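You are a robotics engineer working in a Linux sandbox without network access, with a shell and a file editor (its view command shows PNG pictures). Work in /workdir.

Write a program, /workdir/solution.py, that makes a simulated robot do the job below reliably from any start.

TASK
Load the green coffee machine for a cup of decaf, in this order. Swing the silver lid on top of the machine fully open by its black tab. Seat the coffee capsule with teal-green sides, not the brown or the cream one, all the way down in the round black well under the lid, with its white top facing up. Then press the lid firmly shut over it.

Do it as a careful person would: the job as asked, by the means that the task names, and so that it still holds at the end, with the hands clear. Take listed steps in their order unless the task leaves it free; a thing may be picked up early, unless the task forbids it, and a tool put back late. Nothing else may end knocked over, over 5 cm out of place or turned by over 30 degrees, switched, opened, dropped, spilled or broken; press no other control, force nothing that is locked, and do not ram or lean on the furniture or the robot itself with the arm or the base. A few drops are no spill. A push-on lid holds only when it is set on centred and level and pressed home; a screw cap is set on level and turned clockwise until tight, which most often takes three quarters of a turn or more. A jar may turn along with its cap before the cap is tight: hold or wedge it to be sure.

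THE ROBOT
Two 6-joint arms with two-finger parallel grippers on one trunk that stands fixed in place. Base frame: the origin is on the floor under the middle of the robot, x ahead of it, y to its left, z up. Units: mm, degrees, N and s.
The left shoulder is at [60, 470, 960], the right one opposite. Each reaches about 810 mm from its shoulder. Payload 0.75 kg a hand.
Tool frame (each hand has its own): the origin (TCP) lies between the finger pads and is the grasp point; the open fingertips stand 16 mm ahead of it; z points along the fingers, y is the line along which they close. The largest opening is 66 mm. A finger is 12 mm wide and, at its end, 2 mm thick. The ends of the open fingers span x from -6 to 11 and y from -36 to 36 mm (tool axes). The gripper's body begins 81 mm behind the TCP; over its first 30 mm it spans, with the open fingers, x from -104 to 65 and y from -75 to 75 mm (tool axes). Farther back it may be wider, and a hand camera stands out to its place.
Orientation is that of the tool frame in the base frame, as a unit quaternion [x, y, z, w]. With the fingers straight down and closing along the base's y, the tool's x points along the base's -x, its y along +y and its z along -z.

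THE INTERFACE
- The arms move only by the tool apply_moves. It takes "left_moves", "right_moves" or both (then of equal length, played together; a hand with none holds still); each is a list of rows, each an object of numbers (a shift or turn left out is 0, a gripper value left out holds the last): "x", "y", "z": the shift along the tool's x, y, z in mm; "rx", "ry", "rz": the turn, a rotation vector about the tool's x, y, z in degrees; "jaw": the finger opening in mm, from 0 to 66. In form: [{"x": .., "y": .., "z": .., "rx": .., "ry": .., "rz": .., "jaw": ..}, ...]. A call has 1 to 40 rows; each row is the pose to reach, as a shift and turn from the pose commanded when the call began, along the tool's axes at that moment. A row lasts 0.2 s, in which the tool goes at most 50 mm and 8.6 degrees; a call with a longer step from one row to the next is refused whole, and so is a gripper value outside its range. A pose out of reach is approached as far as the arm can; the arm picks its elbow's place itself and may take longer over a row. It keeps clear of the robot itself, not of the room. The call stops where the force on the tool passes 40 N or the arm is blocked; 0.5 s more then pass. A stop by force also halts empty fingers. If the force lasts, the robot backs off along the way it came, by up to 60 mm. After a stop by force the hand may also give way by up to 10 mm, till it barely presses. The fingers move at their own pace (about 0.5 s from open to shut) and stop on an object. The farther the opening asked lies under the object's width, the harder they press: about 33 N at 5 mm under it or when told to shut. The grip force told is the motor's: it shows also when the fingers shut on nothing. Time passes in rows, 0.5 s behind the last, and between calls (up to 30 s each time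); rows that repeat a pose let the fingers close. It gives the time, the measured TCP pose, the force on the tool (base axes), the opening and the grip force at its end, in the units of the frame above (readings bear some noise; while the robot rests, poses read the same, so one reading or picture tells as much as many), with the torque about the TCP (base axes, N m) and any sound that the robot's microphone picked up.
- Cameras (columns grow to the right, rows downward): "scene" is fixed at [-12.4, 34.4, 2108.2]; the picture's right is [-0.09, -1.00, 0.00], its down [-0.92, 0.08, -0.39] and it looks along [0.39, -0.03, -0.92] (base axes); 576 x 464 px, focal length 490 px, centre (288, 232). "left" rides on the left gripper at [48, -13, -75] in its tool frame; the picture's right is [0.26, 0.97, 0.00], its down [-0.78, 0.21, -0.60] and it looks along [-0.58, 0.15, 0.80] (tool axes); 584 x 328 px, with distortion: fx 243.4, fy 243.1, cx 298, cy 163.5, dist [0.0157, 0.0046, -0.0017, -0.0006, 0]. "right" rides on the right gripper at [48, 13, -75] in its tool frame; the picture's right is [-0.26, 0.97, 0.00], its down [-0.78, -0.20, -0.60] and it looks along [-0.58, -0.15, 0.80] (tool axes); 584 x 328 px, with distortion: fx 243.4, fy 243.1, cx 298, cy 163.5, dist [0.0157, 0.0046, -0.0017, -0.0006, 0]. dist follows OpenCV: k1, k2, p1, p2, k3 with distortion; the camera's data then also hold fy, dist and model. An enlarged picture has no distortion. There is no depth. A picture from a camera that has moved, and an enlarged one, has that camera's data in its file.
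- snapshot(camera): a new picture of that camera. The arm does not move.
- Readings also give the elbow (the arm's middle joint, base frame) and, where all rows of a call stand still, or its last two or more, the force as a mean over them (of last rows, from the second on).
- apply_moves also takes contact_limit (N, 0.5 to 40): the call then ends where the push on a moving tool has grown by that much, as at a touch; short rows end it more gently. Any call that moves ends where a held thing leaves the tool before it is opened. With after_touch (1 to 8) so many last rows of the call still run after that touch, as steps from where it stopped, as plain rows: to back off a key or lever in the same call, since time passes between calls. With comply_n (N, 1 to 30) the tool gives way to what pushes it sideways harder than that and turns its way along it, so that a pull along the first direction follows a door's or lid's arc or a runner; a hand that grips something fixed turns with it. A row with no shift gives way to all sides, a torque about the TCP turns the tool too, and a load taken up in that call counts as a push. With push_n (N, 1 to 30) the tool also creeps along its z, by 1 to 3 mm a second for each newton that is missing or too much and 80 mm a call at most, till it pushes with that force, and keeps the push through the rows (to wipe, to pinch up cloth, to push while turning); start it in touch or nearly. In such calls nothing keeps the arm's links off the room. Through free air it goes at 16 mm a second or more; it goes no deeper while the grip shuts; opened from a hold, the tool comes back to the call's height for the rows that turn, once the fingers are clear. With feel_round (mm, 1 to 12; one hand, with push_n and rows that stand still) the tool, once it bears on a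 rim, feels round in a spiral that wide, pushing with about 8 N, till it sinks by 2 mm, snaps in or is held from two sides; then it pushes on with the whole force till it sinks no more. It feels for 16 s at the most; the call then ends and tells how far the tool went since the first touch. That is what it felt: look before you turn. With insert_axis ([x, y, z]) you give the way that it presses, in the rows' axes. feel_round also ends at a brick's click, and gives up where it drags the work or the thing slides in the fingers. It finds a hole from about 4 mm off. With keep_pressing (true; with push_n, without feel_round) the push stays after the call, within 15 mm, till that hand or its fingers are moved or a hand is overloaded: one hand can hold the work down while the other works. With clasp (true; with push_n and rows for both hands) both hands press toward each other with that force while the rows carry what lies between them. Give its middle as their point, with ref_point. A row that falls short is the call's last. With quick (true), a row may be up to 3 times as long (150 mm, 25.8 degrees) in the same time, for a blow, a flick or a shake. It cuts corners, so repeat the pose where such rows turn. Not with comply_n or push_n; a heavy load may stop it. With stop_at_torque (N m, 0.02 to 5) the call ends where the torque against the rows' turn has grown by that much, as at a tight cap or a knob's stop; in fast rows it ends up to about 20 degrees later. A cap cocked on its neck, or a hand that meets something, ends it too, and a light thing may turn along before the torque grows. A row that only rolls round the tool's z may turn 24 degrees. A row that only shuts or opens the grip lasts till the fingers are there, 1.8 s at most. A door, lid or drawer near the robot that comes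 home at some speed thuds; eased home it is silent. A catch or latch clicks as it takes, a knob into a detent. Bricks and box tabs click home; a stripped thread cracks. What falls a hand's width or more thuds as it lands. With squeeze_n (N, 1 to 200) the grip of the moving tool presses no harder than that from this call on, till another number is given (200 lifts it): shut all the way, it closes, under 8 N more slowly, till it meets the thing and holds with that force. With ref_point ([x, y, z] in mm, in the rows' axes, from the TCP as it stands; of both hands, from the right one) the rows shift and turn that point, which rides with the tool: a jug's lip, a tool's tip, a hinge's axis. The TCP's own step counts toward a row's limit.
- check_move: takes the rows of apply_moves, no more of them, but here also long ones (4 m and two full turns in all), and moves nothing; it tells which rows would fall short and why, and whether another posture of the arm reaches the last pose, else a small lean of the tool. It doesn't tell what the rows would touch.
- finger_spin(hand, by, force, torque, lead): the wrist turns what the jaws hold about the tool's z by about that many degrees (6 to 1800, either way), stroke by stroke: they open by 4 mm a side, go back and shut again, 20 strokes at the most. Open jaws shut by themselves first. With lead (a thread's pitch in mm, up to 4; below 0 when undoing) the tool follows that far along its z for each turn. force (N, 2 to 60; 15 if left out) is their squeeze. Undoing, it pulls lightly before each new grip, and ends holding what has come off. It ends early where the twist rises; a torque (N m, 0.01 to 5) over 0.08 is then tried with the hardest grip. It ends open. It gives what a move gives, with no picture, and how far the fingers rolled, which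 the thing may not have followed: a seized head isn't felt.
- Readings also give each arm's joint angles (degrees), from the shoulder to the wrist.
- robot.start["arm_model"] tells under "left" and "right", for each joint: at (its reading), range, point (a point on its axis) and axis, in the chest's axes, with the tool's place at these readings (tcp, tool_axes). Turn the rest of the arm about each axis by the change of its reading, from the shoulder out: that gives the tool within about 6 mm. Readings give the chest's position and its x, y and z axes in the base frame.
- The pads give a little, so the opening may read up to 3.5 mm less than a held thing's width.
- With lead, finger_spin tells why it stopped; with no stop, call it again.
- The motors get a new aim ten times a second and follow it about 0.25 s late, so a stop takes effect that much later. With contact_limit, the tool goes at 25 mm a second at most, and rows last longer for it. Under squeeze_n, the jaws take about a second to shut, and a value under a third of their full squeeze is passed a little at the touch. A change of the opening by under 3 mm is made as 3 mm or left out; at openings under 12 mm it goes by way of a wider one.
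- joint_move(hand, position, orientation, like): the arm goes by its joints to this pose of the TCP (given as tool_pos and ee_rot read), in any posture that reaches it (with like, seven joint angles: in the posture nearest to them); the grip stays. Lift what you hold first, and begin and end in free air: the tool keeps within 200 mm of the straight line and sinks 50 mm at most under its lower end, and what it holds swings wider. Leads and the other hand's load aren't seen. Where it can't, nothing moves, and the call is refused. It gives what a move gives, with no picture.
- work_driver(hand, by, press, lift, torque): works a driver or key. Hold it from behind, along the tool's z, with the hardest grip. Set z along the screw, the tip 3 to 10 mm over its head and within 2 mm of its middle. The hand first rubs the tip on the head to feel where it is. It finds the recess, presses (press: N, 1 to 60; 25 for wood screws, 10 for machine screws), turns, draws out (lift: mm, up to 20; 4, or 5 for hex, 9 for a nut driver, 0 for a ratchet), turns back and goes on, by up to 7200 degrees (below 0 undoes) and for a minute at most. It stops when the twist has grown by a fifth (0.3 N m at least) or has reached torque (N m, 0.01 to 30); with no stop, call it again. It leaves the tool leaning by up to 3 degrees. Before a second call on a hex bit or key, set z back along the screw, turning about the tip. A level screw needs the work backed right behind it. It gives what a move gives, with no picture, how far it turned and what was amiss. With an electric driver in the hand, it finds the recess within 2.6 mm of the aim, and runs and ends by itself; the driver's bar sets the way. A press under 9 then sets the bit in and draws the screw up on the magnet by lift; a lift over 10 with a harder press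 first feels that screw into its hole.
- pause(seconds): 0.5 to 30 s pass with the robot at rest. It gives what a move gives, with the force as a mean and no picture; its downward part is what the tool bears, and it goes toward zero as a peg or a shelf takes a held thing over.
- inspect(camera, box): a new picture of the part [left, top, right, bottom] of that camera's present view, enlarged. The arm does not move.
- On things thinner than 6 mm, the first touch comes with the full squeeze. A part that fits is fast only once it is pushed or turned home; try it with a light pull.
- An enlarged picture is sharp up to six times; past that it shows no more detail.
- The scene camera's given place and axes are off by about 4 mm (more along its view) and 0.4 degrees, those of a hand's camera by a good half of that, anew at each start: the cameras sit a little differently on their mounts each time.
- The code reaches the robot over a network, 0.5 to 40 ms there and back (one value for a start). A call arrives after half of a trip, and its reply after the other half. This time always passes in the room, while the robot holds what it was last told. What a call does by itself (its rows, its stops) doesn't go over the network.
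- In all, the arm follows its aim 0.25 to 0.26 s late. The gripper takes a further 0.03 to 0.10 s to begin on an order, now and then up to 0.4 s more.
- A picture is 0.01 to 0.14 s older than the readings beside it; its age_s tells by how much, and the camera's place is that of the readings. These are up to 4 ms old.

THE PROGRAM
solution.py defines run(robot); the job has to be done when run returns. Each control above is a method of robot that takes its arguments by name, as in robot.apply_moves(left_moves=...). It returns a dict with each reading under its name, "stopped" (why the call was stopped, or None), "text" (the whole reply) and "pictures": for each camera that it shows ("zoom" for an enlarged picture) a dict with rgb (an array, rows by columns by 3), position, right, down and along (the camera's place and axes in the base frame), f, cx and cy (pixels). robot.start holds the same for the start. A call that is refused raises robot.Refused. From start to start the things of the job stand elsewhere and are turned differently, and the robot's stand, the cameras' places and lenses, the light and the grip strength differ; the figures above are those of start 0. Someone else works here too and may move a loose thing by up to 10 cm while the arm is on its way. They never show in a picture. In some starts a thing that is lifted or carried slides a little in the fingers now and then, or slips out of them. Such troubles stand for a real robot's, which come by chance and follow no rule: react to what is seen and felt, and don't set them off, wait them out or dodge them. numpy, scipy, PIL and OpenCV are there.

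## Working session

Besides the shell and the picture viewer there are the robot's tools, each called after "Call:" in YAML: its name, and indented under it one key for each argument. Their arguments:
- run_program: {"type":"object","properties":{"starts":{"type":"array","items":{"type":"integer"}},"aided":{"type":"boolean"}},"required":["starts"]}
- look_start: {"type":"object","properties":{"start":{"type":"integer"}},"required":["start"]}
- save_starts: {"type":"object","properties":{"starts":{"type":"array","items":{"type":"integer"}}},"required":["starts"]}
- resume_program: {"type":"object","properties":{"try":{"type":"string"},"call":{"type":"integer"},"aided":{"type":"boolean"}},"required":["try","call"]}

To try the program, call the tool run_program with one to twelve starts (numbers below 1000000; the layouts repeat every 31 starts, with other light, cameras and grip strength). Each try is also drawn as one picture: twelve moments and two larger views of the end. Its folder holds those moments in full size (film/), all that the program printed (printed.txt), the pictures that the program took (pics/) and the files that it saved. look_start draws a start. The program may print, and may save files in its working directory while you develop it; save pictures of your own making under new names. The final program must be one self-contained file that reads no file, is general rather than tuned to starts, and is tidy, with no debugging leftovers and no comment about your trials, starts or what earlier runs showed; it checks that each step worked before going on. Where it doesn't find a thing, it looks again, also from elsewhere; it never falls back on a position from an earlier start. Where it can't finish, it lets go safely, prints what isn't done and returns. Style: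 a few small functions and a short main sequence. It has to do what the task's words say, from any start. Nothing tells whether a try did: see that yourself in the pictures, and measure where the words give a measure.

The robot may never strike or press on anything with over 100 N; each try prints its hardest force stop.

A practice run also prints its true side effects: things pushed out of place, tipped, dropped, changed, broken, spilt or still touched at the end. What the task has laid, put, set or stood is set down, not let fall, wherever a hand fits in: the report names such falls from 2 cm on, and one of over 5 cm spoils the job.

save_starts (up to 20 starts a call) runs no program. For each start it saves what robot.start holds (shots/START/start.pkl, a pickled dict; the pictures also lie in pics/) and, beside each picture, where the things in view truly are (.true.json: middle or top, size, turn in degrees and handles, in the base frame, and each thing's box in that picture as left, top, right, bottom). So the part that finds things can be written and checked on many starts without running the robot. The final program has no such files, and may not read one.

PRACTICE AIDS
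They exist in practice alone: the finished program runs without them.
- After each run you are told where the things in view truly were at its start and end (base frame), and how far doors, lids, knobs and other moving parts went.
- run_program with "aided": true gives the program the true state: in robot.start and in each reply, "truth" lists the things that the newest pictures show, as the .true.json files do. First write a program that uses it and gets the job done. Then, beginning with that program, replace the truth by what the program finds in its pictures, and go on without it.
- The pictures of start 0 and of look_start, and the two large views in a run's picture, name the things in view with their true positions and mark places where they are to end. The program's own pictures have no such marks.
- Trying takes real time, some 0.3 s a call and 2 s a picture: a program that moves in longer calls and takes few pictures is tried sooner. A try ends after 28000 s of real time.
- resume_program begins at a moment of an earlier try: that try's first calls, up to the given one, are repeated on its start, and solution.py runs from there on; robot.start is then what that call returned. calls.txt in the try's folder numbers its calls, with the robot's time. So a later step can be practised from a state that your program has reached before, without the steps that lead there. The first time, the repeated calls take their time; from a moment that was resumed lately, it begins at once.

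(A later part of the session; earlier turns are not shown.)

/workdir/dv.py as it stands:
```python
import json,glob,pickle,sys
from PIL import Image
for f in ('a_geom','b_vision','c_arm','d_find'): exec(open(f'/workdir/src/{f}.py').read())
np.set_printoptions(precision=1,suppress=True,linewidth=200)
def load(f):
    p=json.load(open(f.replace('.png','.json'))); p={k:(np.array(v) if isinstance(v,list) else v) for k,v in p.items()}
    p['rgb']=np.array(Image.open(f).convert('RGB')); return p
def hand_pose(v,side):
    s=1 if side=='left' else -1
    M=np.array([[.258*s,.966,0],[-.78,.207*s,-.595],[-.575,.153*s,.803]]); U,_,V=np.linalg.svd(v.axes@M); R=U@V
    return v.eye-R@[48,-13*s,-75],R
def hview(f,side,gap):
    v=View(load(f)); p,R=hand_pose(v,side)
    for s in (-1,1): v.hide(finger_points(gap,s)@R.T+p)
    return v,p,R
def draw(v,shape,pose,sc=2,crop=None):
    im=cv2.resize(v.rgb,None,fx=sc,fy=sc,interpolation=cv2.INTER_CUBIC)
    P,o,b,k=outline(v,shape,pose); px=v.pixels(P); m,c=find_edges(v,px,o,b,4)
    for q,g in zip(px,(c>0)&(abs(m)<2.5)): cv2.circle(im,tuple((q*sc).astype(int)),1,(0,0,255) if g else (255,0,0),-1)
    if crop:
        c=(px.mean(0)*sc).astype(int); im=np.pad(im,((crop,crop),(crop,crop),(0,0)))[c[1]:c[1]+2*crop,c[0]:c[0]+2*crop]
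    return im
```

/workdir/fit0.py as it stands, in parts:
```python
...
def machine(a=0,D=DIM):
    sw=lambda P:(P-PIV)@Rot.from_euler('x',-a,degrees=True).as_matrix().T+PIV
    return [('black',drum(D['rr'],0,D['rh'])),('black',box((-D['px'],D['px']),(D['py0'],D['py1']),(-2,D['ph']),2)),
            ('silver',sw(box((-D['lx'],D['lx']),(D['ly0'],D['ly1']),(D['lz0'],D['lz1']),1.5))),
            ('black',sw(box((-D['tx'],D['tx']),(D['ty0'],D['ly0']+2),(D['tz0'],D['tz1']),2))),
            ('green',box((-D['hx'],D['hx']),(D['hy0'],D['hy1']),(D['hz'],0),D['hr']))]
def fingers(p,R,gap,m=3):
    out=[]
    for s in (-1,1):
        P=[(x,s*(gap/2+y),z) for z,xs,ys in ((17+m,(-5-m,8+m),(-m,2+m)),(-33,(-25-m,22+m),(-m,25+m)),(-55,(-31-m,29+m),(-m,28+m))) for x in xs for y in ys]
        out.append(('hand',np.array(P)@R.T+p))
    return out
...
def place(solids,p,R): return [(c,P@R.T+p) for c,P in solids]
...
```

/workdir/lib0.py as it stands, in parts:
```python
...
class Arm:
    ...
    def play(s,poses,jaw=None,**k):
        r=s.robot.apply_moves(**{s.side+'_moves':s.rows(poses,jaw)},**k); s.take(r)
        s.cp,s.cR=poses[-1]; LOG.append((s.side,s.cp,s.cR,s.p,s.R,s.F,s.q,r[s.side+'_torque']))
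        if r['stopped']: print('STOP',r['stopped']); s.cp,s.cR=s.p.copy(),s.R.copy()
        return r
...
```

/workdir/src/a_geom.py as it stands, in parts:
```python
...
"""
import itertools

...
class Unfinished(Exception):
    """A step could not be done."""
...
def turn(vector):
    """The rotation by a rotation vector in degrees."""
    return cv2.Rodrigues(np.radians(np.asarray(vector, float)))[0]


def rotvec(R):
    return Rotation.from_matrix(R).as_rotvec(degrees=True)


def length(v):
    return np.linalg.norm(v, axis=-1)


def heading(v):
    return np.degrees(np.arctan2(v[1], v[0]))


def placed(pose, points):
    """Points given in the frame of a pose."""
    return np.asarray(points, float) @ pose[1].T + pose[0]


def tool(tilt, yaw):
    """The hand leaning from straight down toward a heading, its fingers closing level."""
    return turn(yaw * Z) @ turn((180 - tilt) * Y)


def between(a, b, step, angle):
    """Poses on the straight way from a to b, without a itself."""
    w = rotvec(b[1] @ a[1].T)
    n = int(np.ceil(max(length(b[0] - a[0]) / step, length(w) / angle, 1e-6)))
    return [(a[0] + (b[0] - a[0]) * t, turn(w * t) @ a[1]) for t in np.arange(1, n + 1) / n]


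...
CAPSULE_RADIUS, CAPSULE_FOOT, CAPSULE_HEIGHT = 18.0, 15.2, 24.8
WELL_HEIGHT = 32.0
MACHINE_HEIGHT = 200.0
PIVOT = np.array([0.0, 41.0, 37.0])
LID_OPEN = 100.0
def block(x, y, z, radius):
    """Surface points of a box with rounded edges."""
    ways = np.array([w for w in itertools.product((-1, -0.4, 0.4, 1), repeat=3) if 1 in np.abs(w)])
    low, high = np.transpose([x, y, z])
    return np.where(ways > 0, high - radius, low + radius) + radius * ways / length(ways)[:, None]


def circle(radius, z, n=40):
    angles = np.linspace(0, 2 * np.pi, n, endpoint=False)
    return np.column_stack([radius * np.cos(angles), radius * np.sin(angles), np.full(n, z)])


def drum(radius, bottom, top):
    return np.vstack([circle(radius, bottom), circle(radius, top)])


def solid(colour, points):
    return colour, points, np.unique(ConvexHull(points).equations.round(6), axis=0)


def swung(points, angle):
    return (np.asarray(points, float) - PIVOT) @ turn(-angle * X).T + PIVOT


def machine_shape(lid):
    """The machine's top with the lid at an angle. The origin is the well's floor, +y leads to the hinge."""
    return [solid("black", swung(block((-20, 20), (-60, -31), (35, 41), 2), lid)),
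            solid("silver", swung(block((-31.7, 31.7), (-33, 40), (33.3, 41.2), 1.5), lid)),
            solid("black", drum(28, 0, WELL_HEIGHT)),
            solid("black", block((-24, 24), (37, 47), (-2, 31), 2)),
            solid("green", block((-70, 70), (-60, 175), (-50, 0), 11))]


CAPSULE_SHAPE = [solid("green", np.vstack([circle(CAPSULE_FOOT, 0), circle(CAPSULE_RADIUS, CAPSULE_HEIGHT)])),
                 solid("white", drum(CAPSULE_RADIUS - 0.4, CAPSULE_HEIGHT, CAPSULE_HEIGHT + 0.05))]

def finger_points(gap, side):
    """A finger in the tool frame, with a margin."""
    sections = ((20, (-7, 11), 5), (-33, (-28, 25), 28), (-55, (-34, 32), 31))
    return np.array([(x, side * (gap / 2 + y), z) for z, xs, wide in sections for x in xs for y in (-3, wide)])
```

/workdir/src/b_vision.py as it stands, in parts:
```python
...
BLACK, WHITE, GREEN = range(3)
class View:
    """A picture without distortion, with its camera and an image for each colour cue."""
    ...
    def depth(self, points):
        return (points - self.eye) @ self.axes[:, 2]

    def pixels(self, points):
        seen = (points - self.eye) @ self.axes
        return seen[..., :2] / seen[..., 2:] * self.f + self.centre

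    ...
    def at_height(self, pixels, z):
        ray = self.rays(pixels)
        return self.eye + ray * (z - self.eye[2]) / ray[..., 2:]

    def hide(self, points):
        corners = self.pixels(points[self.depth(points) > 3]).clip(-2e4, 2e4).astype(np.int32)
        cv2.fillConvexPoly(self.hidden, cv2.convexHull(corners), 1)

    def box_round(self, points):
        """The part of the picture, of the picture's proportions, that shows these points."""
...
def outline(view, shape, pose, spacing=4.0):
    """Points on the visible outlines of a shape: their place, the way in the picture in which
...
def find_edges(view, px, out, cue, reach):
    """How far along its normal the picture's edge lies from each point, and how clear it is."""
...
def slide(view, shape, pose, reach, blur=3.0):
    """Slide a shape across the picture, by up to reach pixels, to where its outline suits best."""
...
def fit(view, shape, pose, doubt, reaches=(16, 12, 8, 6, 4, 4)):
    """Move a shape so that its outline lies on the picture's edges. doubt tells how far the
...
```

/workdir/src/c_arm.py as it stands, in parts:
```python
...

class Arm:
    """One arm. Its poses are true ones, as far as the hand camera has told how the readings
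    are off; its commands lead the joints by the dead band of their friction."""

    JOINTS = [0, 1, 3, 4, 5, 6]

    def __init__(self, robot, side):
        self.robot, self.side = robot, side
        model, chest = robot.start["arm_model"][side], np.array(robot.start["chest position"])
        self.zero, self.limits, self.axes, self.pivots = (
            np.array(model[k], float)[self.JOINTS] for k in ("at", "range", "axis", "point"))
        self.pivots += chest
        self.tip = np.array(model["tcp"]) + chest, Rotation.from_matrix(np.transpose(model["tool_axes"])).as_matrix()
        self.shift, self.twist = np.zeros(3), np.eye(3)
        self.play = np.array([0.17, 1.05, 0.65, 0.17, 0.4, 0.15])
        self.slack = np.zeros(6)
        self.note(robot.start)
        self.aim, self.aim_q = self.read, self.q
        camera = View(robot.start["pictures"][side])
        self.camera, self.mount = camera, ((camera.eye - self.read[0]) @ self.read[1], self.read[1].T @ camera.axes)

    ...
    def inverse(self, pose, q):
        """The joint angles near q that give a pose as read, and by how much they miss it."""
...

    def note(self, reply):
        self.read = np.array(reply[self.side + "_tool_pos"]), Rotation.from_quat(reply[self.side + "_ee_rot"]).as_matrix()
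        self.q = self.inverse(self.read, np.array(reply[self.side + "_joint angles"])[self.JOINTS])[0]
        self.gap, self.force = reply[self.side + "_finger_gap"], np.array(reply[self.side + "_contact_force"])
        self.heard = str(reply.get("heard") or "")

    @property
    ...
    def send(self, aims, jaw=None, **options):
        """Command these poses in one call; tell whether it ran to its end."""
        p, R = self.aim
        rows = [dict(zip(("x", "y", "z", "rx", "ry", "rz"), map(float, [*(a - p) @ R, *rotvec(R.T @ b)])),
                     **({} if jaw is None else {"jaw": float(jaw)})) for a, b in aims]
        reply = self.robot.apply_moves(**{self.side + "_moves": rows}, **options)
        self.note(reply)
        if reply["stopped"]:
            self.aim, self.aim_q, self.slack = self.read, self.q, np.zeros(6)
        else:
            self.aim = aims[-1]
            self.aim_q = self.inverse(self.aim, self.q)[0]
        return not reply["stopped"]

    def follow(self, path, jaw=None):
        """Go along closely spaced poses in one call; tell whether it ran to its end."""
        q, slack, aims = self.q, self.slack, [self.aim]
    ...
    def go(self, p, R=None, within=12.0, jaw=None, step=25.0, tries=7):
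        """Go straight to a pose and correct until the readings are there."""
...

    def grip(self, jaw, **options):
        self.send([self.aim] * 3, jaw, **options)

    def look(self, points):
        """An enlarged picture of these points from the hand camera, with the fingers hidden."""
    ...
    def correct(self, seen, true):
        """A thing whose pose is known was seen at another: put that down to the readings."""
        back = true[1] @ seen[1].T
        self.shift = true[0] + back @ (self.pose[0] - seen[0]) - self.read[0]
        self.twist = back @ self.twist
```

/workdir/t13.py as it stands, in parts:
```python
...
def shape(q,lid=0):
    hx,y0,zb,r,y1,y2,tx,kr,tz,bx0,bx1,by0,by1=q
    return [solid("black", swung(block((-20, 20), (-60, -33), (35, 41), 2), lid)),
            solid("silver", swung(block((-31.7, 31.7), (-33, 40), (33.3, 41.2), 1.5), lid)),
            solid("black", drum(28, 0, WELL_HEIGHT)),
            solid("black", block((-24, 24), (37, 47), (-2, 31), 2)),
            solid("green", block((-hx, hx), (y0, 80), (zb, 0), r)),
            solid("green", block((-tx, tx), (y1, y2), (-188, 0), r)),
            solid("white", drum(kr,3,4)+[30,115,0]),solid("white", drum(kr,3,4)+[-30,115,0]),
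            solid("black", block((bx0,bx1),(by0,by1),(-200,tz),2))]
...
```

```bash
cd /workdir; python3 - <<'E'
s=open('src/a_geom.py').read()
s=s.replace("block((-20, 20), (-60, -31), (35, 41), 2)","block((-20, 20), (-60, -33), (35, 41), 2)").replace("(-60, 175), (-50, 0), 11))]","""(-60, 175), (-42, 0), 11))]""")
s=s.replace('''CAPSULE_SHAPE = [''','''MACHINE_BODY = [solid("green", block((-70, 70), (49, 175), (-188, 0), 11)),
                solid("black", block((-69, 184.5), (-71, 175), (-MACHINE_HEIGHT, -185), 2)),
                *(solid("white", drum(11, 3, 4) + (x, 115, 0)) for x in (-30, 30))]
CAPSULE_SHAPE = [''')
s=s.replace('''

def finger_points''','''CAPSULE_POINTS = CAPSULE_SHAPE[0][1]


def finger_points''')
s=s.replace('''def tool(tilt, yaw):''','''def within_frame(pose, other):
    """Another pose as it lies in the frame of a pose."""
    return (other[0] - pose[0]) @ pose[1], pose[1].T @ other[1]


def tool(tilt, yaw):''')
open('src/a_geom.py','w').write(s)
E
cat > src/d_find.py <<'E'
# ---------------------------------------------------------------- finding things

MACHINE_SPACE = block((-75, 185), (-75, 180), (-150, 45), 1)
LID_SPACE = block((-45, 45), (-85, 65), (-15, 55), 1)


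def overview(robot):
    return View(robot.snapshot(camera="scene")["pictures"]["scene"])


def enlarged(robot, points):
    """An enlarged picture of these points from the scene camera."""
    box = View(robot.start["pictures"]["scene"]).box_round(points)
    return View(robot.inspect(camera="scene", box=box)["pictures"]["zoom"])


def patches(view, mask, z):
    """The patches of a mask, taken to lie at a height: the place, area and span of each."""
    for line in cv2.findContours(mask.astype(np.uint8), cv2.RETR_LIST, cv2.CHAIN_APPROX_NONE)[0]:
        if len(line) > 12 and cv2.contourArea(line, True) < 0:
            flat = view.at_height(line[:, 0] + 0.5, z)[:, :2].astype(np.float32)
            middle, radius = cv2.minEnclosingCircle(flat)
            yield np.array([*middle, z]), cv2.contourArea(cv2.convexHull(flat)), 2 * radius


def find_machine(robot, lid, height=None):
    """Try the machine's shape at all headings on every large green patch; fit the best."""
    view, shape = overview(robot), machine_shape(lid) + MACHINE_BODY
    doubt = (40, 40, 0.1 if height else 50, 0.02, 0.02, 10)
    trials = [slide(view, shape, (spot - R @ (60 * Y), R), 24, 1.5)
              for z in ([height] if height else range(1020, 1250, 50))
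              for spot, area, _ in patches(view, view.cues[GREEN] > 0.12, z) if area > 8000
              for R in (turn(yaw * Z) for yaw in range(0, 360, 10))]
    for (p, R), _ in sorted(trials, key=lambda trial: -trial[1])[:3]:
        pose, _ = fit(view, shape, (view.at_height(view.pixels(p), height or p[2]), R), doubt, (6, 5, 4, 3, 3))
        pose, share = fit(enlarged(robot, placed(pose, MACHINE_SPACE)), shape, pose, doubt, (8, 6, 4, 4))
        if share > 0.6:
            return pose
    raise Unfinished("the coffee machine is not to be seen")


def lid_angle(view, machine):
    """The angle at which the outlines of the lid and its tab suit a picture best."""
    def merit(angle):
        points, out, cue, owner = outline(view, machine_shape(angle), machine)
        miss, clear = find_edges(view, view.pixels(points), out, cue, 8)
        return (clear * np.exp(-(miss / 4) ** 2))[owner < 2].sum()
    return max(np.arange(0, LID_OPEN + 3), key=merit)


def resting_poses(spot):
    """The ways in which the capsule can rest on a spot: upright, on its top, or on its side."""
    side = turn(np.degrees(np.arctan2(CAPSULE_HEIGHT, CAPSULE_RADIUS - CAPSULE_FOOT)) * Y)
    for R in (np.eye(3), turn(180 * X), *(turn(yaw * Z) @ side for yaw in range(0, 360, 30))):
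        yield spot - underside(CAPSULE_POINTS @ R.T), R


def underside(points):
    """The point below the middle of these points, level with the lowest of them."""
    return np.array([*points[:, :2].mean(0), points[:, 2].min()])


def is_teal(view, pose):
    """Whether any green shows within the capsule's outline, be it only the rim of its top."""
    inside = np.zeros_like(view.hidden)
    cv2.fillConvexPoly(inside, cv2.convexHull(view.pixels(placed(pose, CAPSULE_POINTS)).astype(np.int32)), 1)
    values = view.cues[GREEN][cv2.dilate(inside, None) > 0]
    return len(values) > 0 and np.percentile(values, 97) > min(0.5, np.median(values) + 0.13)


def examine(view, spot):
    """The pose of the teal capsule, if a picture shows it near a spot."""
    reach = int(20 * view.f[0] / view.depth(spot))
    trials = sorted((slide(view, CAPSULE_SHAPE, pose, reach) for pose in resting_poses(spot)), key=lambda trial: -trial[1])
    fits = [fit(view, CAPSULE_SHAPE, pose, (10, 10, 10, 1, 1, 15), (8, 6, 4, 4)) for pose, _ in trials[:3]]
    return next((pose for pose, share in fits if share > 0.8 and is_teal(view, pose)), None)


def capsule_spots(view, z):
    """Spots on a level where a white disc or a small dark green thing shows, the likeliest first."""
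    white = cv2.morphologyEx(view.cues[WHITE], cv2.MORPH_TOPHAT, np.ones((27, 27), np.uint8))
    spots = [(abs(np.log(area / 850)) + abs(np.log(span / 36)), spot - 20 * Z)
             for mask in (white > 0.35, (view.cues[GREEN] > 0.35) | (white > 0.35) & (view.cues[GREEN] > 0))
             for spot, area, span in patches(view, mask, z + 20) if 300 < area < 1500 and span < 52]
    return [spot for _, spot in sorted(spots, key=lambda spot: spot[0])]


def bareness(view, machine):
    """A function that tells which share of some points on the counter has the bare counter's colour."""
    lab = cv2.cvtColor(cv2.blur(view.rgb, (2, 2)), cv2.COLOR_RGB2LAB) * np.array([0.3, 1, 1])

    def colours(points):
        u, v = np.clip(view.pixels(points), 0, view.size - 1).astype(int).T
        return lab[v, u]
    usual = np.median(colours(placed(machine, circle(100, -MACHINE_HEIGHT) - (30, 220, 0))), 0)
    return lambda points: np.mean(length(colours(points) - usual) < 14)
E
cat > t14.py <<'E'
exec(open('dv.py').read())
import time
ims=[]
for s in range(31):
    d=pickle.load(open(f'shots/{s}/start.pkl','rb')); v=View(d['pictures']['scene']); T={x['name']:x for x in json.load(open(f'shots/{s}/pics/000_scene.true.json'))['things']}
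    W=np.array(T['coffee machine capsule well']['top']); C=np.array(T['decaf coffee capsule']['centre'])
    class Rb:
        start=d
        def snapshot(s,camera): return d
        def inspect(s,camera,box): return {'pictures':{'zoom':d['pictures']['scene']}}
    t0=time.time(); M=find_machine(Rb(),0); t1=time.time()
    S=np.array(capsule_spots(v,M[0][2]-200)); near=S[length(S-W+[0,200,200])<450]
    print(s,M[0]-W,round(rotvec(M[1])[2],1),'%.1fs'%(t1-t0),len(S),len(near),'rank',length(near-C).argmin(),(near[length(near-C).argmin()]-C)[:2])
    if s%3==0:
        b=bareness(v,M); im=np.array([[b(placed(M,[[x,y,-200]])) for y in range(150,-500,-5)] for x in range(260,-260,-5)]); ims.append(np.pad(np.kron(im,np.ones((2,2)))*255,2,constant_values=128))
ims.append(ims[0]*0)
Image.fromarray(np.vstack([np.hstack(ims[:6]),np.hstack(ims[6:])]).astype(np.uint8)).save('v/a.png')
E
python3 t14.py
```

```text
0 [ 4.6 -3.6 -4.9] 0.2 1.9s 18 7 rank 0 [ 6.4 -7.3]
1 [ 8.9 -8.4 -4.1] -0.3 1.4s 16 11 rank 0 [  9.1 -10. ]
2 [2.5 1.9 1.6] -0.5 1.3s 16 12 rank 0 [1.8 2.9]
3 [ 11.  -12.5  -0.4] -0.1 1.2s 22 14 rank 0 [ 11.6 -19.1]
4 [-0.8  0.8 -0.1] -0.1 1.6s 14 12 rank 0 [2.6 0. ]
5 [-2.1 -9.3 12.5] -0.4 1.7s 26 8 rank 0 [-1.4 -9.2]
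6 [-5.5  3.9 10.6] 0.1 1.9s 21 15 rank 0 [-4.4  5. ]
7 [-2.6  5.7  6.8] 0.0 1.8s 40 18 rank 0 [1.4 5.5]
8 [-0.8  4.  -0.7] 0.2 1.3s 25 13 rank 0 [0.8 1.3]
9 [-3.   5.4 -1.7] 0.2 1.6s 19 10 rank 0 [-3.6  1.9]
10 [-1.1 -0.6 -2.6] -0.1 1.3s 16 8 rank 0 [-1.6 -0.2]
11 [-3.  -2.5  2. ] -0.1 1.8s 15 4 rank 0 [-2.1 -1.7]
12 [-0.5 13.4 -2.6] 0.2 2.2s 32 18 rank 0 [ 0.1 14.2]
13 [-6.7 -3.9 12.2] 0.2 1.8s 21 12 rank 0 [-3.9 -2.7]
14 [ 2.2 -3.3 -1.3] -0.2 1.5s 19 13 rank 0 [ 2.8 -3.9]
15 [-4.9 -1.6  9.5] 0.0 1.2s 17 14 rank 0 [-4.3 -3.1]
16 [-0.4  3.7  5.3] -0.3 1.7s 28 15 rank 0 [-1.2  5.6]
17 [0.4 2.6 6.3] -0.4 2.0s 21 11 rank 10 [-0.3  3.9]
18 [ 1.  -2.7  0.5] -0.0 1.0s 14 7 rank 0 [ 3.1 -1.5]
19 [11.8 -5.6 -1.4] -0.6 1.9s 23 15 rank 0 [ 9.6 -7.1]
20 [ -9.  -12.3   1.6] 0.2 1.1s 11 8 rank 0 [ -8.1 -17.2]
21 [-4.4 -2.5 -1.7] -0.3 1.6s 25 11 rank 0 [-2.1 -2.1]
22 [ 1.4 -7.7 -5.3] -0.2 1.2s 18 10 rank 0 [  1.9 -12. ]
23 [-0.4  4.1 -0.7] 0.0 1.7s 29 5 rank 0 [4.7 4.2]
24 [ 5.4 -6.9 -0.6] 0.3 1.6s 14 8 rank 0 [  5.2 -11.1]
25 [ 1.3 -5.5 -2. ] -0.3 1.2s 29 16 rank 0 [ 3.2 -6. ]
26 [ 0.9 -2.4 -0.9] -0.3 1.8s 35 17 rank 0 [-0. -2.]
27 [ 1.8  2.5 -1.9] -0.3 1.8s 17 6 rank 0 [3.4 2.7]
28 [4.1 3.7 2.7] -0.1 1.7s 14 7 rank 0 [6.4 5.4]
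29 [-10.4  -2.9   1.3] -0.3 1.2s 15 11 rank 0 [-11.2  -2.8]
30 [ 5.3  3.6 -1.6] -0.2 1.9s 27 17 rank 0 [6.  2.5]
```

View /workdir/v/a.png

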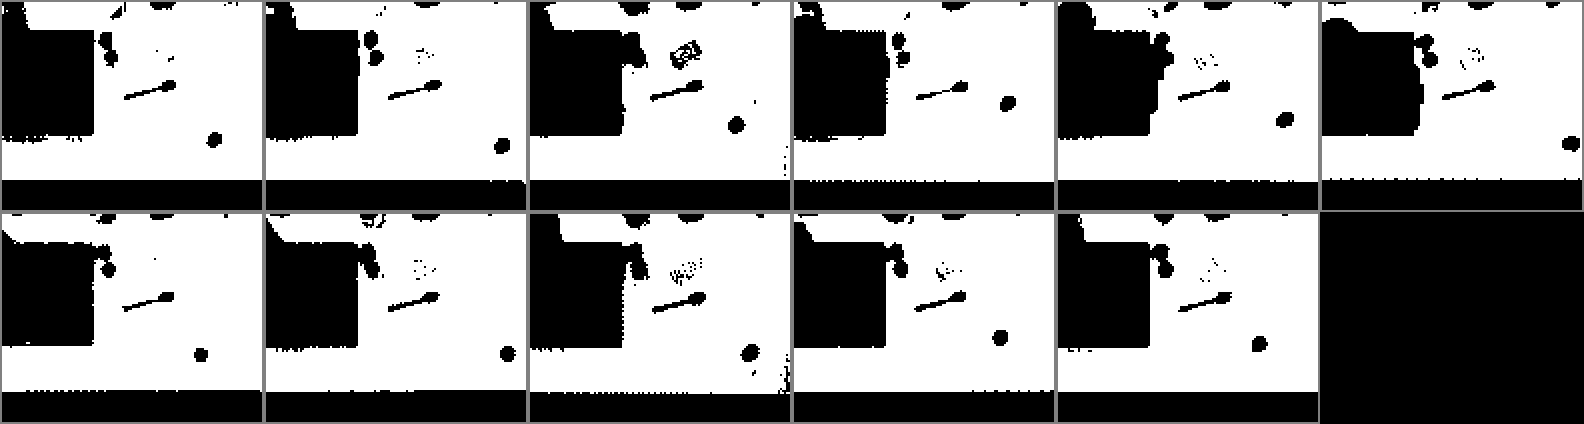

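```bash
cd /workdir; python3 - <<'E'
s=open('src/d_find.py').read()
a=s.index('def capsule_spots'); b=s.index('def bareness')
s=s[:a]+'''def capsule_spots(view, z):
    """Spots on a level where a white disc or a small dark green thing shows, the likeliest first."""
    white = cv2.morphologyEx(view.cues[WHITE], cv2.MORPH_TOPHAT, np.ones((27, 27), np.uint8))
    masks = white > 0.35, white > 0.2, view.cues[GREEN] > 0.1, view.cues[GREEN] > 0.55
    found = [patch for mask in masks for patch in patches(view, mask, z + 20) if 300 < patch[1] < 1500 and patch[2] < 52]
    spots = []
    for spot, _, _ in sorted(found, key=lambda patch: abs(np.log(patch[1] / 850)) + abs(np.log(patch[2] / 36))):
        if all(length((spot - other)[:2]) > 15 for other in spots):
            spots.append(spot - 20 * Z)
    return spots


'''+s[b:]
open('src/d_find.py','w').write(s)

s=open('src/c_arm.py').read()
s=s.replace('''    def __init__(self, robot, side):
        self.robot, self.side = robot, side
''','''    def __init__(self, robot, side, rest):
        self.robot, self.side, self.rest = robot, side, rest
''')
s=s.replace('''        self.slack = np.zeros(6)
        self.note(robot.start)''','''        self.slack = np.zeros(6)
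        self.trail, self.held = [], None
        self.note(robot.start)''')
s=s.replace('''        self.gap, self.force = reply[self.side + "_finger_gap"], np.array(reply[self.side + "_contact_force"])
        self.heard = str(reply.get("heard") or "")
''','''        self.gap = reply[self.side + "_finger_gap"]
''')
s=s.replace('''            self.aim_q = self.inverse(self.aim, self.q)[0]
        return''','''            self.aim_q = self.inverse(self.aim, self.q)[0]
        if self.held and self.gap < 20:
            self.held = None
            raise Unfinished(f"the capsule has slipped out of the {self.side} hand")
        return''')
s=s.replace('''    def note(self, reply):''','''    def can_follow(self, poses):
        """Whether the arm can go from its rest straight through these poses."""
        poses = [self.rest, *poses]
        q = self.inverse(self.rest, self.zero)[0]
        for pose in (pose for a, b in zip(poses, poses[1:]) for pose in between(a, b, 60, 15)):
            q, miss = self.inverse(pose, q)
            if miss > 1 or np.abs(q[:, None] - self.limits).min() < 6:
                return False
        return True

    def note(self, reply):''')
s=s.replace('''    def grip(self, jaw, **options):''','''    def via(self, p, R, **options):
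        """Go to a pose in free air that is also to be passed on the way back."""
        self.trail.append((p, R))
        self.go(p, R, **options)

    def retire(self):
        """Go back to rest the way the arm came, first drawing the fingers out."""
        p, R = self.pose
        if self.trail and length(p - self.trail[-1][0]) > 20:
            self.go(p - 45 * R[:, 2] + 10 * Z, step=10)
        while self.trail:
            self.go(*self.trail.pop(), within=30)
        self.shift, self.twist = np.zeros(3), np.eye(3)
        if length(self.pose[0] - self.rest[0]) > 30:
            self.go(*self.rest, within=30, jaw=OPEN)

    def grip(self, jaw, **options):''')
s=s.replace('''

class Arm:''','''

OPEN = 66.0


class Arm:''',1)
open('src/c_arm.py','w').write(s)
E
cat > src/e_task.py <<'E'
# ---------------------------------------------------------------- handling the capsule

PINCH = np.array([2.0, 0.0, 9.0])
FINGERTIP = np.array([0.0, 0.0, 16.0])
MOST_STRETCH = 0.93
CAPSULE_SPACE = block((-45, 45), (-45, 45), (-30, 50), 1)
HAND = np.array([(x, y, z) for z, xs, ys in ((16, (0,), (-36, 36)), (-40, (-25, 25), (-62, 62)), (-90, (-35, 35), (-75, 75)),
                                             (-80, (-110, 70), (-35, 35)), (-200, (-50, 50), (-50, 50)))
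                 for x in xs for y in ys])


def holding(point, R, offset=PINCH):
    """The pose that puts a point of the hand at a place."""
    return point - R @ offset, R


def backed(pose, distance):
    return pose[0] - distance * pose[1][:, 2], pose[1]


def raised(pose, distance):
    return pose[0] + distance * Z, pose[1]


def sight(arm, shape, pose, space, limit):
    """Look at a thing with the hand camera, and correct the arm's readings by where it shows."""
    view = arm.look(placed(pose, space))
    if arm.held:
        view.hide(placed(arm.pose, placed(arm.held, drum(CAPSULE_RADIUS + 3, -3, CAPSULE_HEIGHT + 3))))
    seen, _ = slide(view, shape, pose, int(view.f[0] / 4))
    seen, share = fit(view, shape, seen, (15, 15, 15, 3, 3, 2))
    if share < 0.65 or length(seen[0] - pose[0]) > limit:
        raise Unfinished(f"the {arm.side} hand's camera does not show the thing where it was")
    arm.correct(seen, pose)
    return view, seen


def check_hold(arm):
    """Measure how the capsule sits between the fingers."""
    pose = placed(arm.pose, arm.held[0]), arm.pose[1] @ arm.held[1]
    view = arm.look(placed(pose, CAPSULE_SPACE))
    seen, _ = slide(view, CAPSULE_SHAPE, pose, int(view.f[0] / 6))
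    seen, share = fit(view, CAPSULE_SHAPE, seen, (6, 6, 6, 15, 15, 15))
    if share < 0.6:
        arm.grip(0)
        raise Unfinished(f"the capsule does not sit well in the {arm.side} hand")
    arm.held = within_frame(arm.pose, seen)


def pick(arm, capsule, grasp):
    """Close in on the capsule along the fingers, looking again at each stop; grip and lift it."""
    arm.via(*backed(grasp, 110), jaw=OPEN)
    sight(arm, CAPSULE_SHAPE, capsule, 1.4 * CAPSULE_SPACE, 45)
    for distance, within in ((55, 5), (25, 3), (0, 1.5), (0, 1.5), (0, 1.5)):
        arm.go(*backed(grasp, distance), within=within, step=10)
        sight(arm, CAPSULE_SHAPE, capsule, CAPSULE_SPACE, 15)
        if length(arm.pose[0] - grasp[0]) < 2.5:
            break
    arm.grip(0, squeeze_n=12)
    arm.held = within_frame(arm.pose, capsule)
    arm.go(*raised(grasp, 30), step=8)


def release(arm):
    arm.held = None
    arm.grip(arm.gap + 12)


def set_down(arm, spot, R):
    """Lower the capsule on to a spot until it bears there, and let it go."""
    def over(height):
        return spot + height * Z - underside(placed(arm.held, CAPSULE_POINTS) @ R.T), R
    arm.go(*over(30), within=5)
    with contextlib.suppress(Unfinished):
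        check_hold(arm)
    if arm.held:
        arm.go(*over(-3), within=4, step=6, tries=2)
        release(arm)
        arm.grip(OPEN)


# ---------------------------------------------------------------- the job

class Job:
    """The two arms, and the machine as it was last seen."""

    def __init__(self, robot):
        self.robot = robot
        self.left = Arm(robot, "left", (np.array([280.0, 380, 1230]), tool(45, -20)))
        self.right = Arm(robot, "right", (np.array([250.0, -560, 1160]), tool(10, -10)))
        self.machine, self.lid, self.correction = None, 0.0, None

    def at(self, *point):
        return placed(self.machine, point)

    def facing(self, tilt, yaw=0):
        return self.machine[1] @ tool(tilt, yaw)

    def leaning(self, point, tilt, yaw, offset=PINCH):
        """The left hand's pose at a point of the machine, leaning no more than its reach demands."""
        poses = [holding(self.at(*point), self.facing(t, yaw), offset) for t in np.arange(tilt, 80)]
        return next((pose for pose in poses if self.left.stretch(pose) < MOST_STRETCH), poses[-1])

    @property
    def porch(self):
        """A pose before the machine that the left hand passes between the counter and the top."""
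        return self.leaning((-125, -45, 25), 57, -15)

    def room(self, pose):
        """How far the hand keeps from the machine."""
        points = (placed(pose, HAND) - self.machine[0]) @ self.machine[1]
        return np.maximum(MACHINE_SPACE.min(0) - points, points - MACHINE_SPACE.max(0))[:, :2].max(1).min()

    def survey(self):
        """Find the machine and the angle of its lid; give the picture of the lid."""
        self.machine = find_machine(self.robot, self.lid, self.machine and self.machine[0][2])
        view = enlarged(self.robot, placed(self.machine, LID_SPACE))
        self.lid = lid_angle(view, self.machine)
        return view

    def sight_machine(self, limit=15):
        return sight(self.left, machine_shape(self.lid), self.machine, LID_SPACE, limit)

    def face_machine(self):
        """Bring the left hand before the machine and measure its place from there."""
        self.left.via(*self.leaning((-125, 5, 80), 58, -10), jaw=OPEN)
        self.sight_machine(45)
        self.left.go(*self.leaning((-80, -20, 55), 58, 0), within=5)
        self.sight_machine()
        self.correction = self.left.shift, self.left.twist

    def swing(self, start, end, radius):
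        """Put the shut fingers in beside the tab, and lead them round the hinge."""
        def tip(angle, x=2):
            return holding(self.at(*swung(PIVOT + (x, -radius, 0), angle)), self.facing(75), FINGERTIP)
        self.left.go(*tip(start, -70), jaw=0, within=4)
        self.left.go(*tip(start), step=8, within=4)
        for angle in np.linspace(start, end, int(abs(end - start) / 15) + 2)[1:]:
            self.left.go(*tip(angle), step=5, within=6, tries=3)
        away = end - 10 * np.sign(end - start)
        self.left.go(*tip(away, -5), step=10)
        self.left.go(*tip(away, -70))


def open_lid(job):
    for _ in range(3):
        job.survey()
        if job.lid > LID_OPEN - 3:
            return
        job.face_machine()
        job.swing(min(job.lid - 11, 70), LID_OPEN - 7, 90)
        job.lid = LID_OPEN
        job.left.retire()
    raise Unfinished("the lid does not stay open")


def find_capsule(job):
    """Look closely at every likely spot on the counter that an arm can reach."""
    counter = job.machine[0][2] - MACHINE_HEIGHT
    for spot in capsule_spots(overview(job.robot), counter):
        if min(length(spot - arm.pivots[1]) for arm in (job.left, job.right)) < 800:
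            capsule = examine(enlarged(job.robot, placed((spot, np.eye(3)), CAPSULE_SPACE)), spot)
            if capsule:
                return capsule[0] + (counter - placed(capsule, CAPSULE_POINTS)[:, 2].min()) * Z, capsule[1]
    raise Unfinished("the teal capsule is not to be seen")


def grasps(job, arm, capsule, tilts, height):
    """Ways to grip an upright capsule at a height, clear of the machine, the easiest first."""
    point = placed(capsule, height * Z)
    radial = heading(point - arm.pivots[1])
    found = []
    for tilt, yaw in itertools.product(tilts, range(-60, 61, 10)):
        grasp = holding(point, tool(tilt, radial + yaw))
        stretch = max(arm.stretch(pose) for pose in (grasp, backed(grasp, 110)))
        if stretch < MOST_STRETCH and min(job.room(pose) for pose in (grasp, backed(grasp, 55))) > 12:
            found.append((abs(yaw) / 200 + max(stretch, 0.8) + abs(tilt - tilts[0]) / 100, grasp))
    return [grasp for _, grasp in sorted(found, key=lambda pair: pair[0])]


def loading_grasp(job, capsule):
    """A way for the left hand to take the capsule that also serves at the well, if there is one."""
    for grasp in grasps(job, job.left, capsule, [57], 21):
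        ways = between(job.porch, backed(grasp, 110), 30, 15) + between(job.porch, raised(grasp, 30), 30, 15)
        if min(map(job.room, ways)) > 12:
            return grasp


def bring_near(job, capsule):
    """Stand the capsule, with the right hand, on a bare spot from which the left one can load it."""
    arm, bare = job.right, bareness(overview(job.robot), job.machine)
    spots = [job.at(x, y, -MACHINE_HEIGHT) for y in (-145, -170, -195) for x in (-90, -110, -130)]
    for spot in spots:
        if bare(spot + np.vstack([circle(r, 0) for r in (20, 45)])) > 0.9 and loading_grasp(job, (spot, np.eye(3))):
            for tilt in (33, 45, 55):
                takes, puts = (grasps(job, arm, pose, [tilt], 18) for pose in (capsule, (spot, np.eye(3))))
                if takes and puts:
                    pick(arm, capsule, takes[0])
                    arm.trail.pop()
                    arm.go(*raised(takes[0], 45))
                    arm.go(*raised(puts[0], 45))
                    arm.trail.append(raised(backed(puts[0], 60), 40))
                    return set_down(arm, spot, puts[0][1])
    raise Unfinished("the capsule is out of reach")


def insert(job):
    """Carry the held capsule over the well, lower it until the fingers near the rim, and let go."""
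    arm = job.left
    arm.go(*job.porch)
    arm.trail.pop()
    arm.shift, arm.twist = job.correction
    check_hold(arm)
    R = job.leaning((0, 0, 62), 57, 5)[1]

    def over(x, height):
        return job.at(x, -1, height) - underside(placed(arm.held, CAPSULE_POINTS) @ R.T), R
    arm.via(*over(-110, 45))
    for x in (-55, 0):
        arm.go(*over(x, 42), within=4)
        check_hold(arm)
        job.sight_machine(25)
    arm.go(*over(0, WELL_HEIGHT + 5), within=2)
    low = over(0, 0)[0]
    low[2] = holding(job.at(0, 0, WELL_HEIGHT + 6), R)[0][2]
    arm.go(low, within=2.5, step=4, tries=3)
    release(arm)
    arm.go(low + 22 * Z, step=8)


def is_seated(view, machine):
    """Whether a picture from above shows the capsule's white top, level, at its place in the well."""
    seen, _ = slide(view, CAPSULE_SHAPE[1:], machine, int(8 * view.f[0] / view.depth(machine[0])))
    seen, share = fit(view, CAPSULE_SHAPE[1:], seen, (5, 5, 0.1, 0.1, 0.1, 0.1), (6, 4, 4))
    return share > 0.7 and length(seen[0] - machine[0]) < 8


def load_capsule(job):
    for _ in range(4):
        if is_seated(job.survey(), job.machine):
            return
        capsule = find_capsule(job)
        grasp = loading_grasp(job, capsule)
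        if grasp:
            job.left.via(*job.porch)
            pick(job.left, capsule, grasp)
            insert(job)
            job.left.retire()
        else:
            bring_near(job, capsule)
            job.right.retire()
    raise Unfinished("the capsule does not come to sit in the well")


def shut_lid(job):
    arm = job.left
    job.survey()
    job.face_machine()
    if job.lid > 20:
        job.swing(job.lid + 18, 16, 80)
    job.lid = 0.0
    press = job.leaning((0, -42, 42), 50, -10, FINGERTIP)
    arm.go(*raised(press, 35), jaw=0, within=4)
    arm.go(*raised(press, 6), step=6, within=4, tries=2)
    arm.send([arm.aim] * 10, push_n=20, insert_axis=list(-Z @ arm.aim[1]))
    arm.go(*raised(press, 35))
    arm.go(*job.leaning((-90, -20, 45), 60, -5), jaw=OPEN)
    view, seen = job.sight_machine()
    if lid_angle(view, seen) > 2:
        raise Unfinished("the lid does not stay shut")


def attempt(job, step, tries):
    """Do a step, starting afresh from the arms' rests after any trouble; tell whether it got done."""
    for _ in range(tries):
        try:
            for arm in (job.left, job.right):
                arm.retire()
            step(job)
            return True
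        except (Unfinished, job.robot.Refused) as trouble:
            print(f"{step.__name__}: {trouble}")
    return False


def run(robot):
    job = Job(robot)
    steps = [(open_lid, 3, "open the lid"), (load_capsule, 6, "seat the capsule"), (shut_lid, 3, "shut the lid")]
    while steps and attempt(job, *steps[0][:2]):
        steps.pop(0)
    attempt(job, lambda job: None, 2)
    print("Not done: " + ", ".join(step[2] for step in steps) if steps else "The machine is loaded and shut.")
E
sed -i 's/^import itertools/import contextlib\nimport itertools/' src/a_geom.py
cat > src/x2.py <<'E'


# ---- dev logging
np.set_printoptions(precision=1,suppress=True,linewidth=200)
LOG=open('log.txt','w',buffering=1); TRUTH={}; N=[0]
def log(*a): print(f'[{N[0]}]',*a,file=LOG)
def tru():
    c=TRUTH.get('decaf coffee capsule'); l=TRUTH.get('coffee machine lid'); w=TRUTH.get('coffee machine capsule well')
    return (f"cap {[int(v) for v in c['centre']]} t{c['tilt']} " if c else '')+(f"lid {l['now']} " if l else '')+(f"W {[int(v) for v in w['top']]}" if w else '')
class Proxy:
    def __init__(s,r): s.r=r; s.start=r.start; s.Refused=r.Refused
    def __getattr__(s,name):
        def call(**k):
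            rep=getattr(s.r,name)(**k); N[0]+=1
            if 'truth' in rep and name in('inspect','snapshot'): TRUTH.clear(); TRUTH.update({t['name']:t for t in rep['truth']})
            if rep.get('stopped') or rep.get('heard'): log('   !',name,'stopped',rep.get('stopped'),'heard',rep.get('heard'))
            if 'push_n' in k: log('   push',rep['text'].split('time')[0][:300],rep['left_contact_force'])
            return rep
        return call
_f,_g,ERR=Arm.follow,Arm.go,[]
def _follow(s,path,jaw=None):
    ok=_f(s,path,jaw); ERR.append(round(float(length(s.pose[0]-path[-1][0])),1) if ok else 'STOP'); return ok
def _go(s,p,*a,**k):
    ERR.clear(); r=_g(s,p,*a,**k)
    if len(ERR)>2 or not r: log('     go',s.side,np.array(p),ERR,s.play.round(2).tolist()[1:3])
    return r
Arm.follow,Arm.go=_follow,_go
_fit=fit; LAST=[0]
def fit(*a,**k):
    r=_fit(*a,**k); LAST[0]=round(float(r[1]),2); return r
def wrap(name,show,owner=None):
    f=getattr(owner,name) if owner else globals()[name]
    def g(*a,**k):
        try: r=f(*a,**k)
        except Unfinished as e: log(name,'FAILS',e,LAST[0],tru()); raise
        log(name,show(r,*a)); return r
    g.__name__=name
    if owner: setattr(owner,name,g)
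    else: globals()[name]=g
def hold(a):
    c=placed(a.held,12.4*Z); return f"gap {a.gap} in hand {c} axis {a.held[1][:,2].round(2).tolist()} est {placed(a.pose,c)}"
wrap('sight',lambda r,a,*_:f"{a.side} {LAST[0]} shift {a.shift} twist {rotvec(a.twist)} | {tru()}")
wrap('check_hold',lambda r,a:f"{LAST[0]} {hold(a)} | {tru()}")
wrap('pick',lambda r,a,c,g:f"{a.side} {hold(a)}")
wrap('survey',lambda r,j:f"{LAST[0]} {j.machine[0]} yaw {rotvec(j.machine[1])[2]:.1f} lid {j.lid} | {tru()}",Job)
wrap('lid_angle',lambda r,*_:f"{r} | {tru()}")
wrap('find_capsule',lambda r,j:f"{LAST[0]} {r[0]} axis {r[1][:,2].round(2).tolist()} | {tru()}")
wrap('is_seated',lambda r,*_:f"{r} {LAST[0]} | {tru()}")
wrap('release',lambda r,a:f"{a.side} {a.pose[0]}")
_run=run
def run(robot): _run(Proxy(robot))
E
cat > mk.sh <<'E'
cd /workdir; cat src/a_geom.py src/b_vision.py src/c_arm.py src/d_find.py <(echo; echo) src/e_task.py > final.py
if [ "$1" = final ]; then cp final.py solution.py; else cat final.py src/x2.py $1 > solution.py; fi
E
bash mk.sh; sed -i "s/'d_find')/'d_find','e_task')/" dv.py
cat > t15.py <<'E'
exec(open('dv.py').read())
for s in (0,3,8,27,21,22,13,16,7):
    d=pickle.load(open(f'shots/{s}/start.pkl','rb')); T={x['name']:x for x in json.load(open(f'shots/{s}/pics/000_scene.true.json'))['things']}
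    W=np.array(T['coffee machine capsule well']['top']); C=np.array(T['decaf coffee capsule']['centre'])-12*Z
    class Rb: start=d
    j=Job(Rb()); j.machine=(W,np.eye(3)); tl=lambda R:(round(np.degrees(np.arccos(-R[2,2]))),round(heading(R[:,2])))
    print(s,W,'porch',tl(j.porch[1]),'ins',tl(j.leaning((0,0,62),57,5)[1]),'view',tl(j.leaning((-125,5,80),58,-10)[1]),tl(j.leaning((-80,-20,55),58,0)[1]),'direct',loading_grasp(j,(C,np.eye(3))) is not None,'take',[tl(g[1]) for g in grasps(j,j.right,(C,np.eye(3)),[33,45,55],18)[:1]])
    if s in(0,3,8,27,21):
        for y in (-145,-170,-195):
            print('    ',[( (g:=loading_grasp(j,(p:=j.at(x,y,-200),np.eye(3)))) and tl(g[1]),[tl(h[1]) for h in grasps(j,j.right,(p,np.eye(3)),[33,45,55],18)[:1]]) for x in (-90,-110,-130)])
E
python3 t15.py
```

```text
0 [ 440.  105. 1136.] porch (57, -15) ins (57, 5) view (58, -10) (58, 0) direct False take [(33, 35)]
     [((57, 0), [(33, 56)]), ((57, -42), [(33, 58)]), ((57, -64), [(33, 60)])]
     [((57, -22), [(33, 54)]), ((57, -53), [(33, 56)]), ((57, -65), [(33, 58)])]
     [((57, -43), [(33, 53)]), ((57, -54), [(33, 55)]), ((57, -66), [(33, 57)])]
3 [ 440.   55. 1136.] porch (57, -15) ins (71, 5) view (58, -10) (60, 0) direct False take [(33, 19)]
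     [(None, [(33, 53)]), ((57, -34), [(33, 55)]), ((57, -66), [(33, 57)])]
     [((57, -24), [(33, 51)]), ((57, -45), [(33, 53)]), ((57, -57), [(33, 55)])]
     [((57, -45), [(33, 49)]), ((57, -56), [(33, 51)]), ((57, -68), [(33, 53)])]
8 [ 490.   55. 1136.] porch (57, -15) ins (79, 5) view (58, -10) (66, 0) direct False take [(33, 18)]
     [(None, [(33, 48)]), ((57, -40), [(33, 50)]), ((57, -62), [(33, 52)])]
     [((57, -30), [(33, 46)]), ((57, -51), [(33, 48)]), ((57, -63), [(33, 50)])]
     [((57, -41), [(33, 44)]), ((57, -52), [(33, 46)]), ((57, -64), [(33, 48)])]
27 [ 490.  205. 1136.] porch (57, -15) ins (57, 5) view (58, -10) (58, 0) direct False take [(33, 40)]
     [((57, 0), [(33, 57)]), ((57, -42), [(33, 59)]), ((57, -54), [(33, 60)])]
     [((57, -22), [(33, 56)]), ((57, -44), [(33, 58)]), ((57, -55), [(33, 59)])]
     [((57, -44), [(33, 55)]), ((57, -55), [(33, 56)]), ((57, -57), [(33, 58)])]
21 [ 590.  205. 1136.] porch (57, -15) ins (61, 5) view (58, -10) (58, 0) direct False take [(33, 27)]
     [((57, -3), [(45, 50)]), ((57, -34), [(45, 52)]), ((57, -46), [(45, 53)])]
     [((57, -25), [(45, 49)]), ((57, -46), [(45, 50)]), ((57, -47), [(33, 52)])]
     [((57, -46), [(45, 47)]), ((57, -48), [(33, 49)]), ((57, -49), [(33, 50)])]
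22 [ 440.   55. 1136.] porch (57, -15) ins (71, 5) view (58, -10) (60, 0) direct False take [(33, 23)]
13 [ 490.  105. 1136.] porch (57, -15) ins (64, 5) view (58, -10) (58, 0) direct False take [(33, 20)]
16 [ 440.   55. 1136.] porch (57, -15) ins (71, 5) view (58, -10) (60, 0) direct False take [(33, 40)]
7 [ 440.   55. 1136.] porch (57, -15) ins (71, 5) view (58, -10) (60, 0) direct False take [(33, 20)]
```

```bash
cd /workdir; python3 - <<'E'
s=open('src/e_task.py').read()
s=s.replace("for y in (-145, -170, -195) for x in (-90, -110, -130)]","for y in (-175, -200, -150) for x in (-105, -125, -85)]")
s=s.replace("job.leaning((0, 0, 62), 57, 5)","job.leaning((0, 0, 60), 57, 2)").replace("arm.grip(arm.gap + 12)","arm.grip(arm.gap + 10)")
open('src/e_task.py','w').write(s)
E
bash mk.sh
```

```text
(no output)
```

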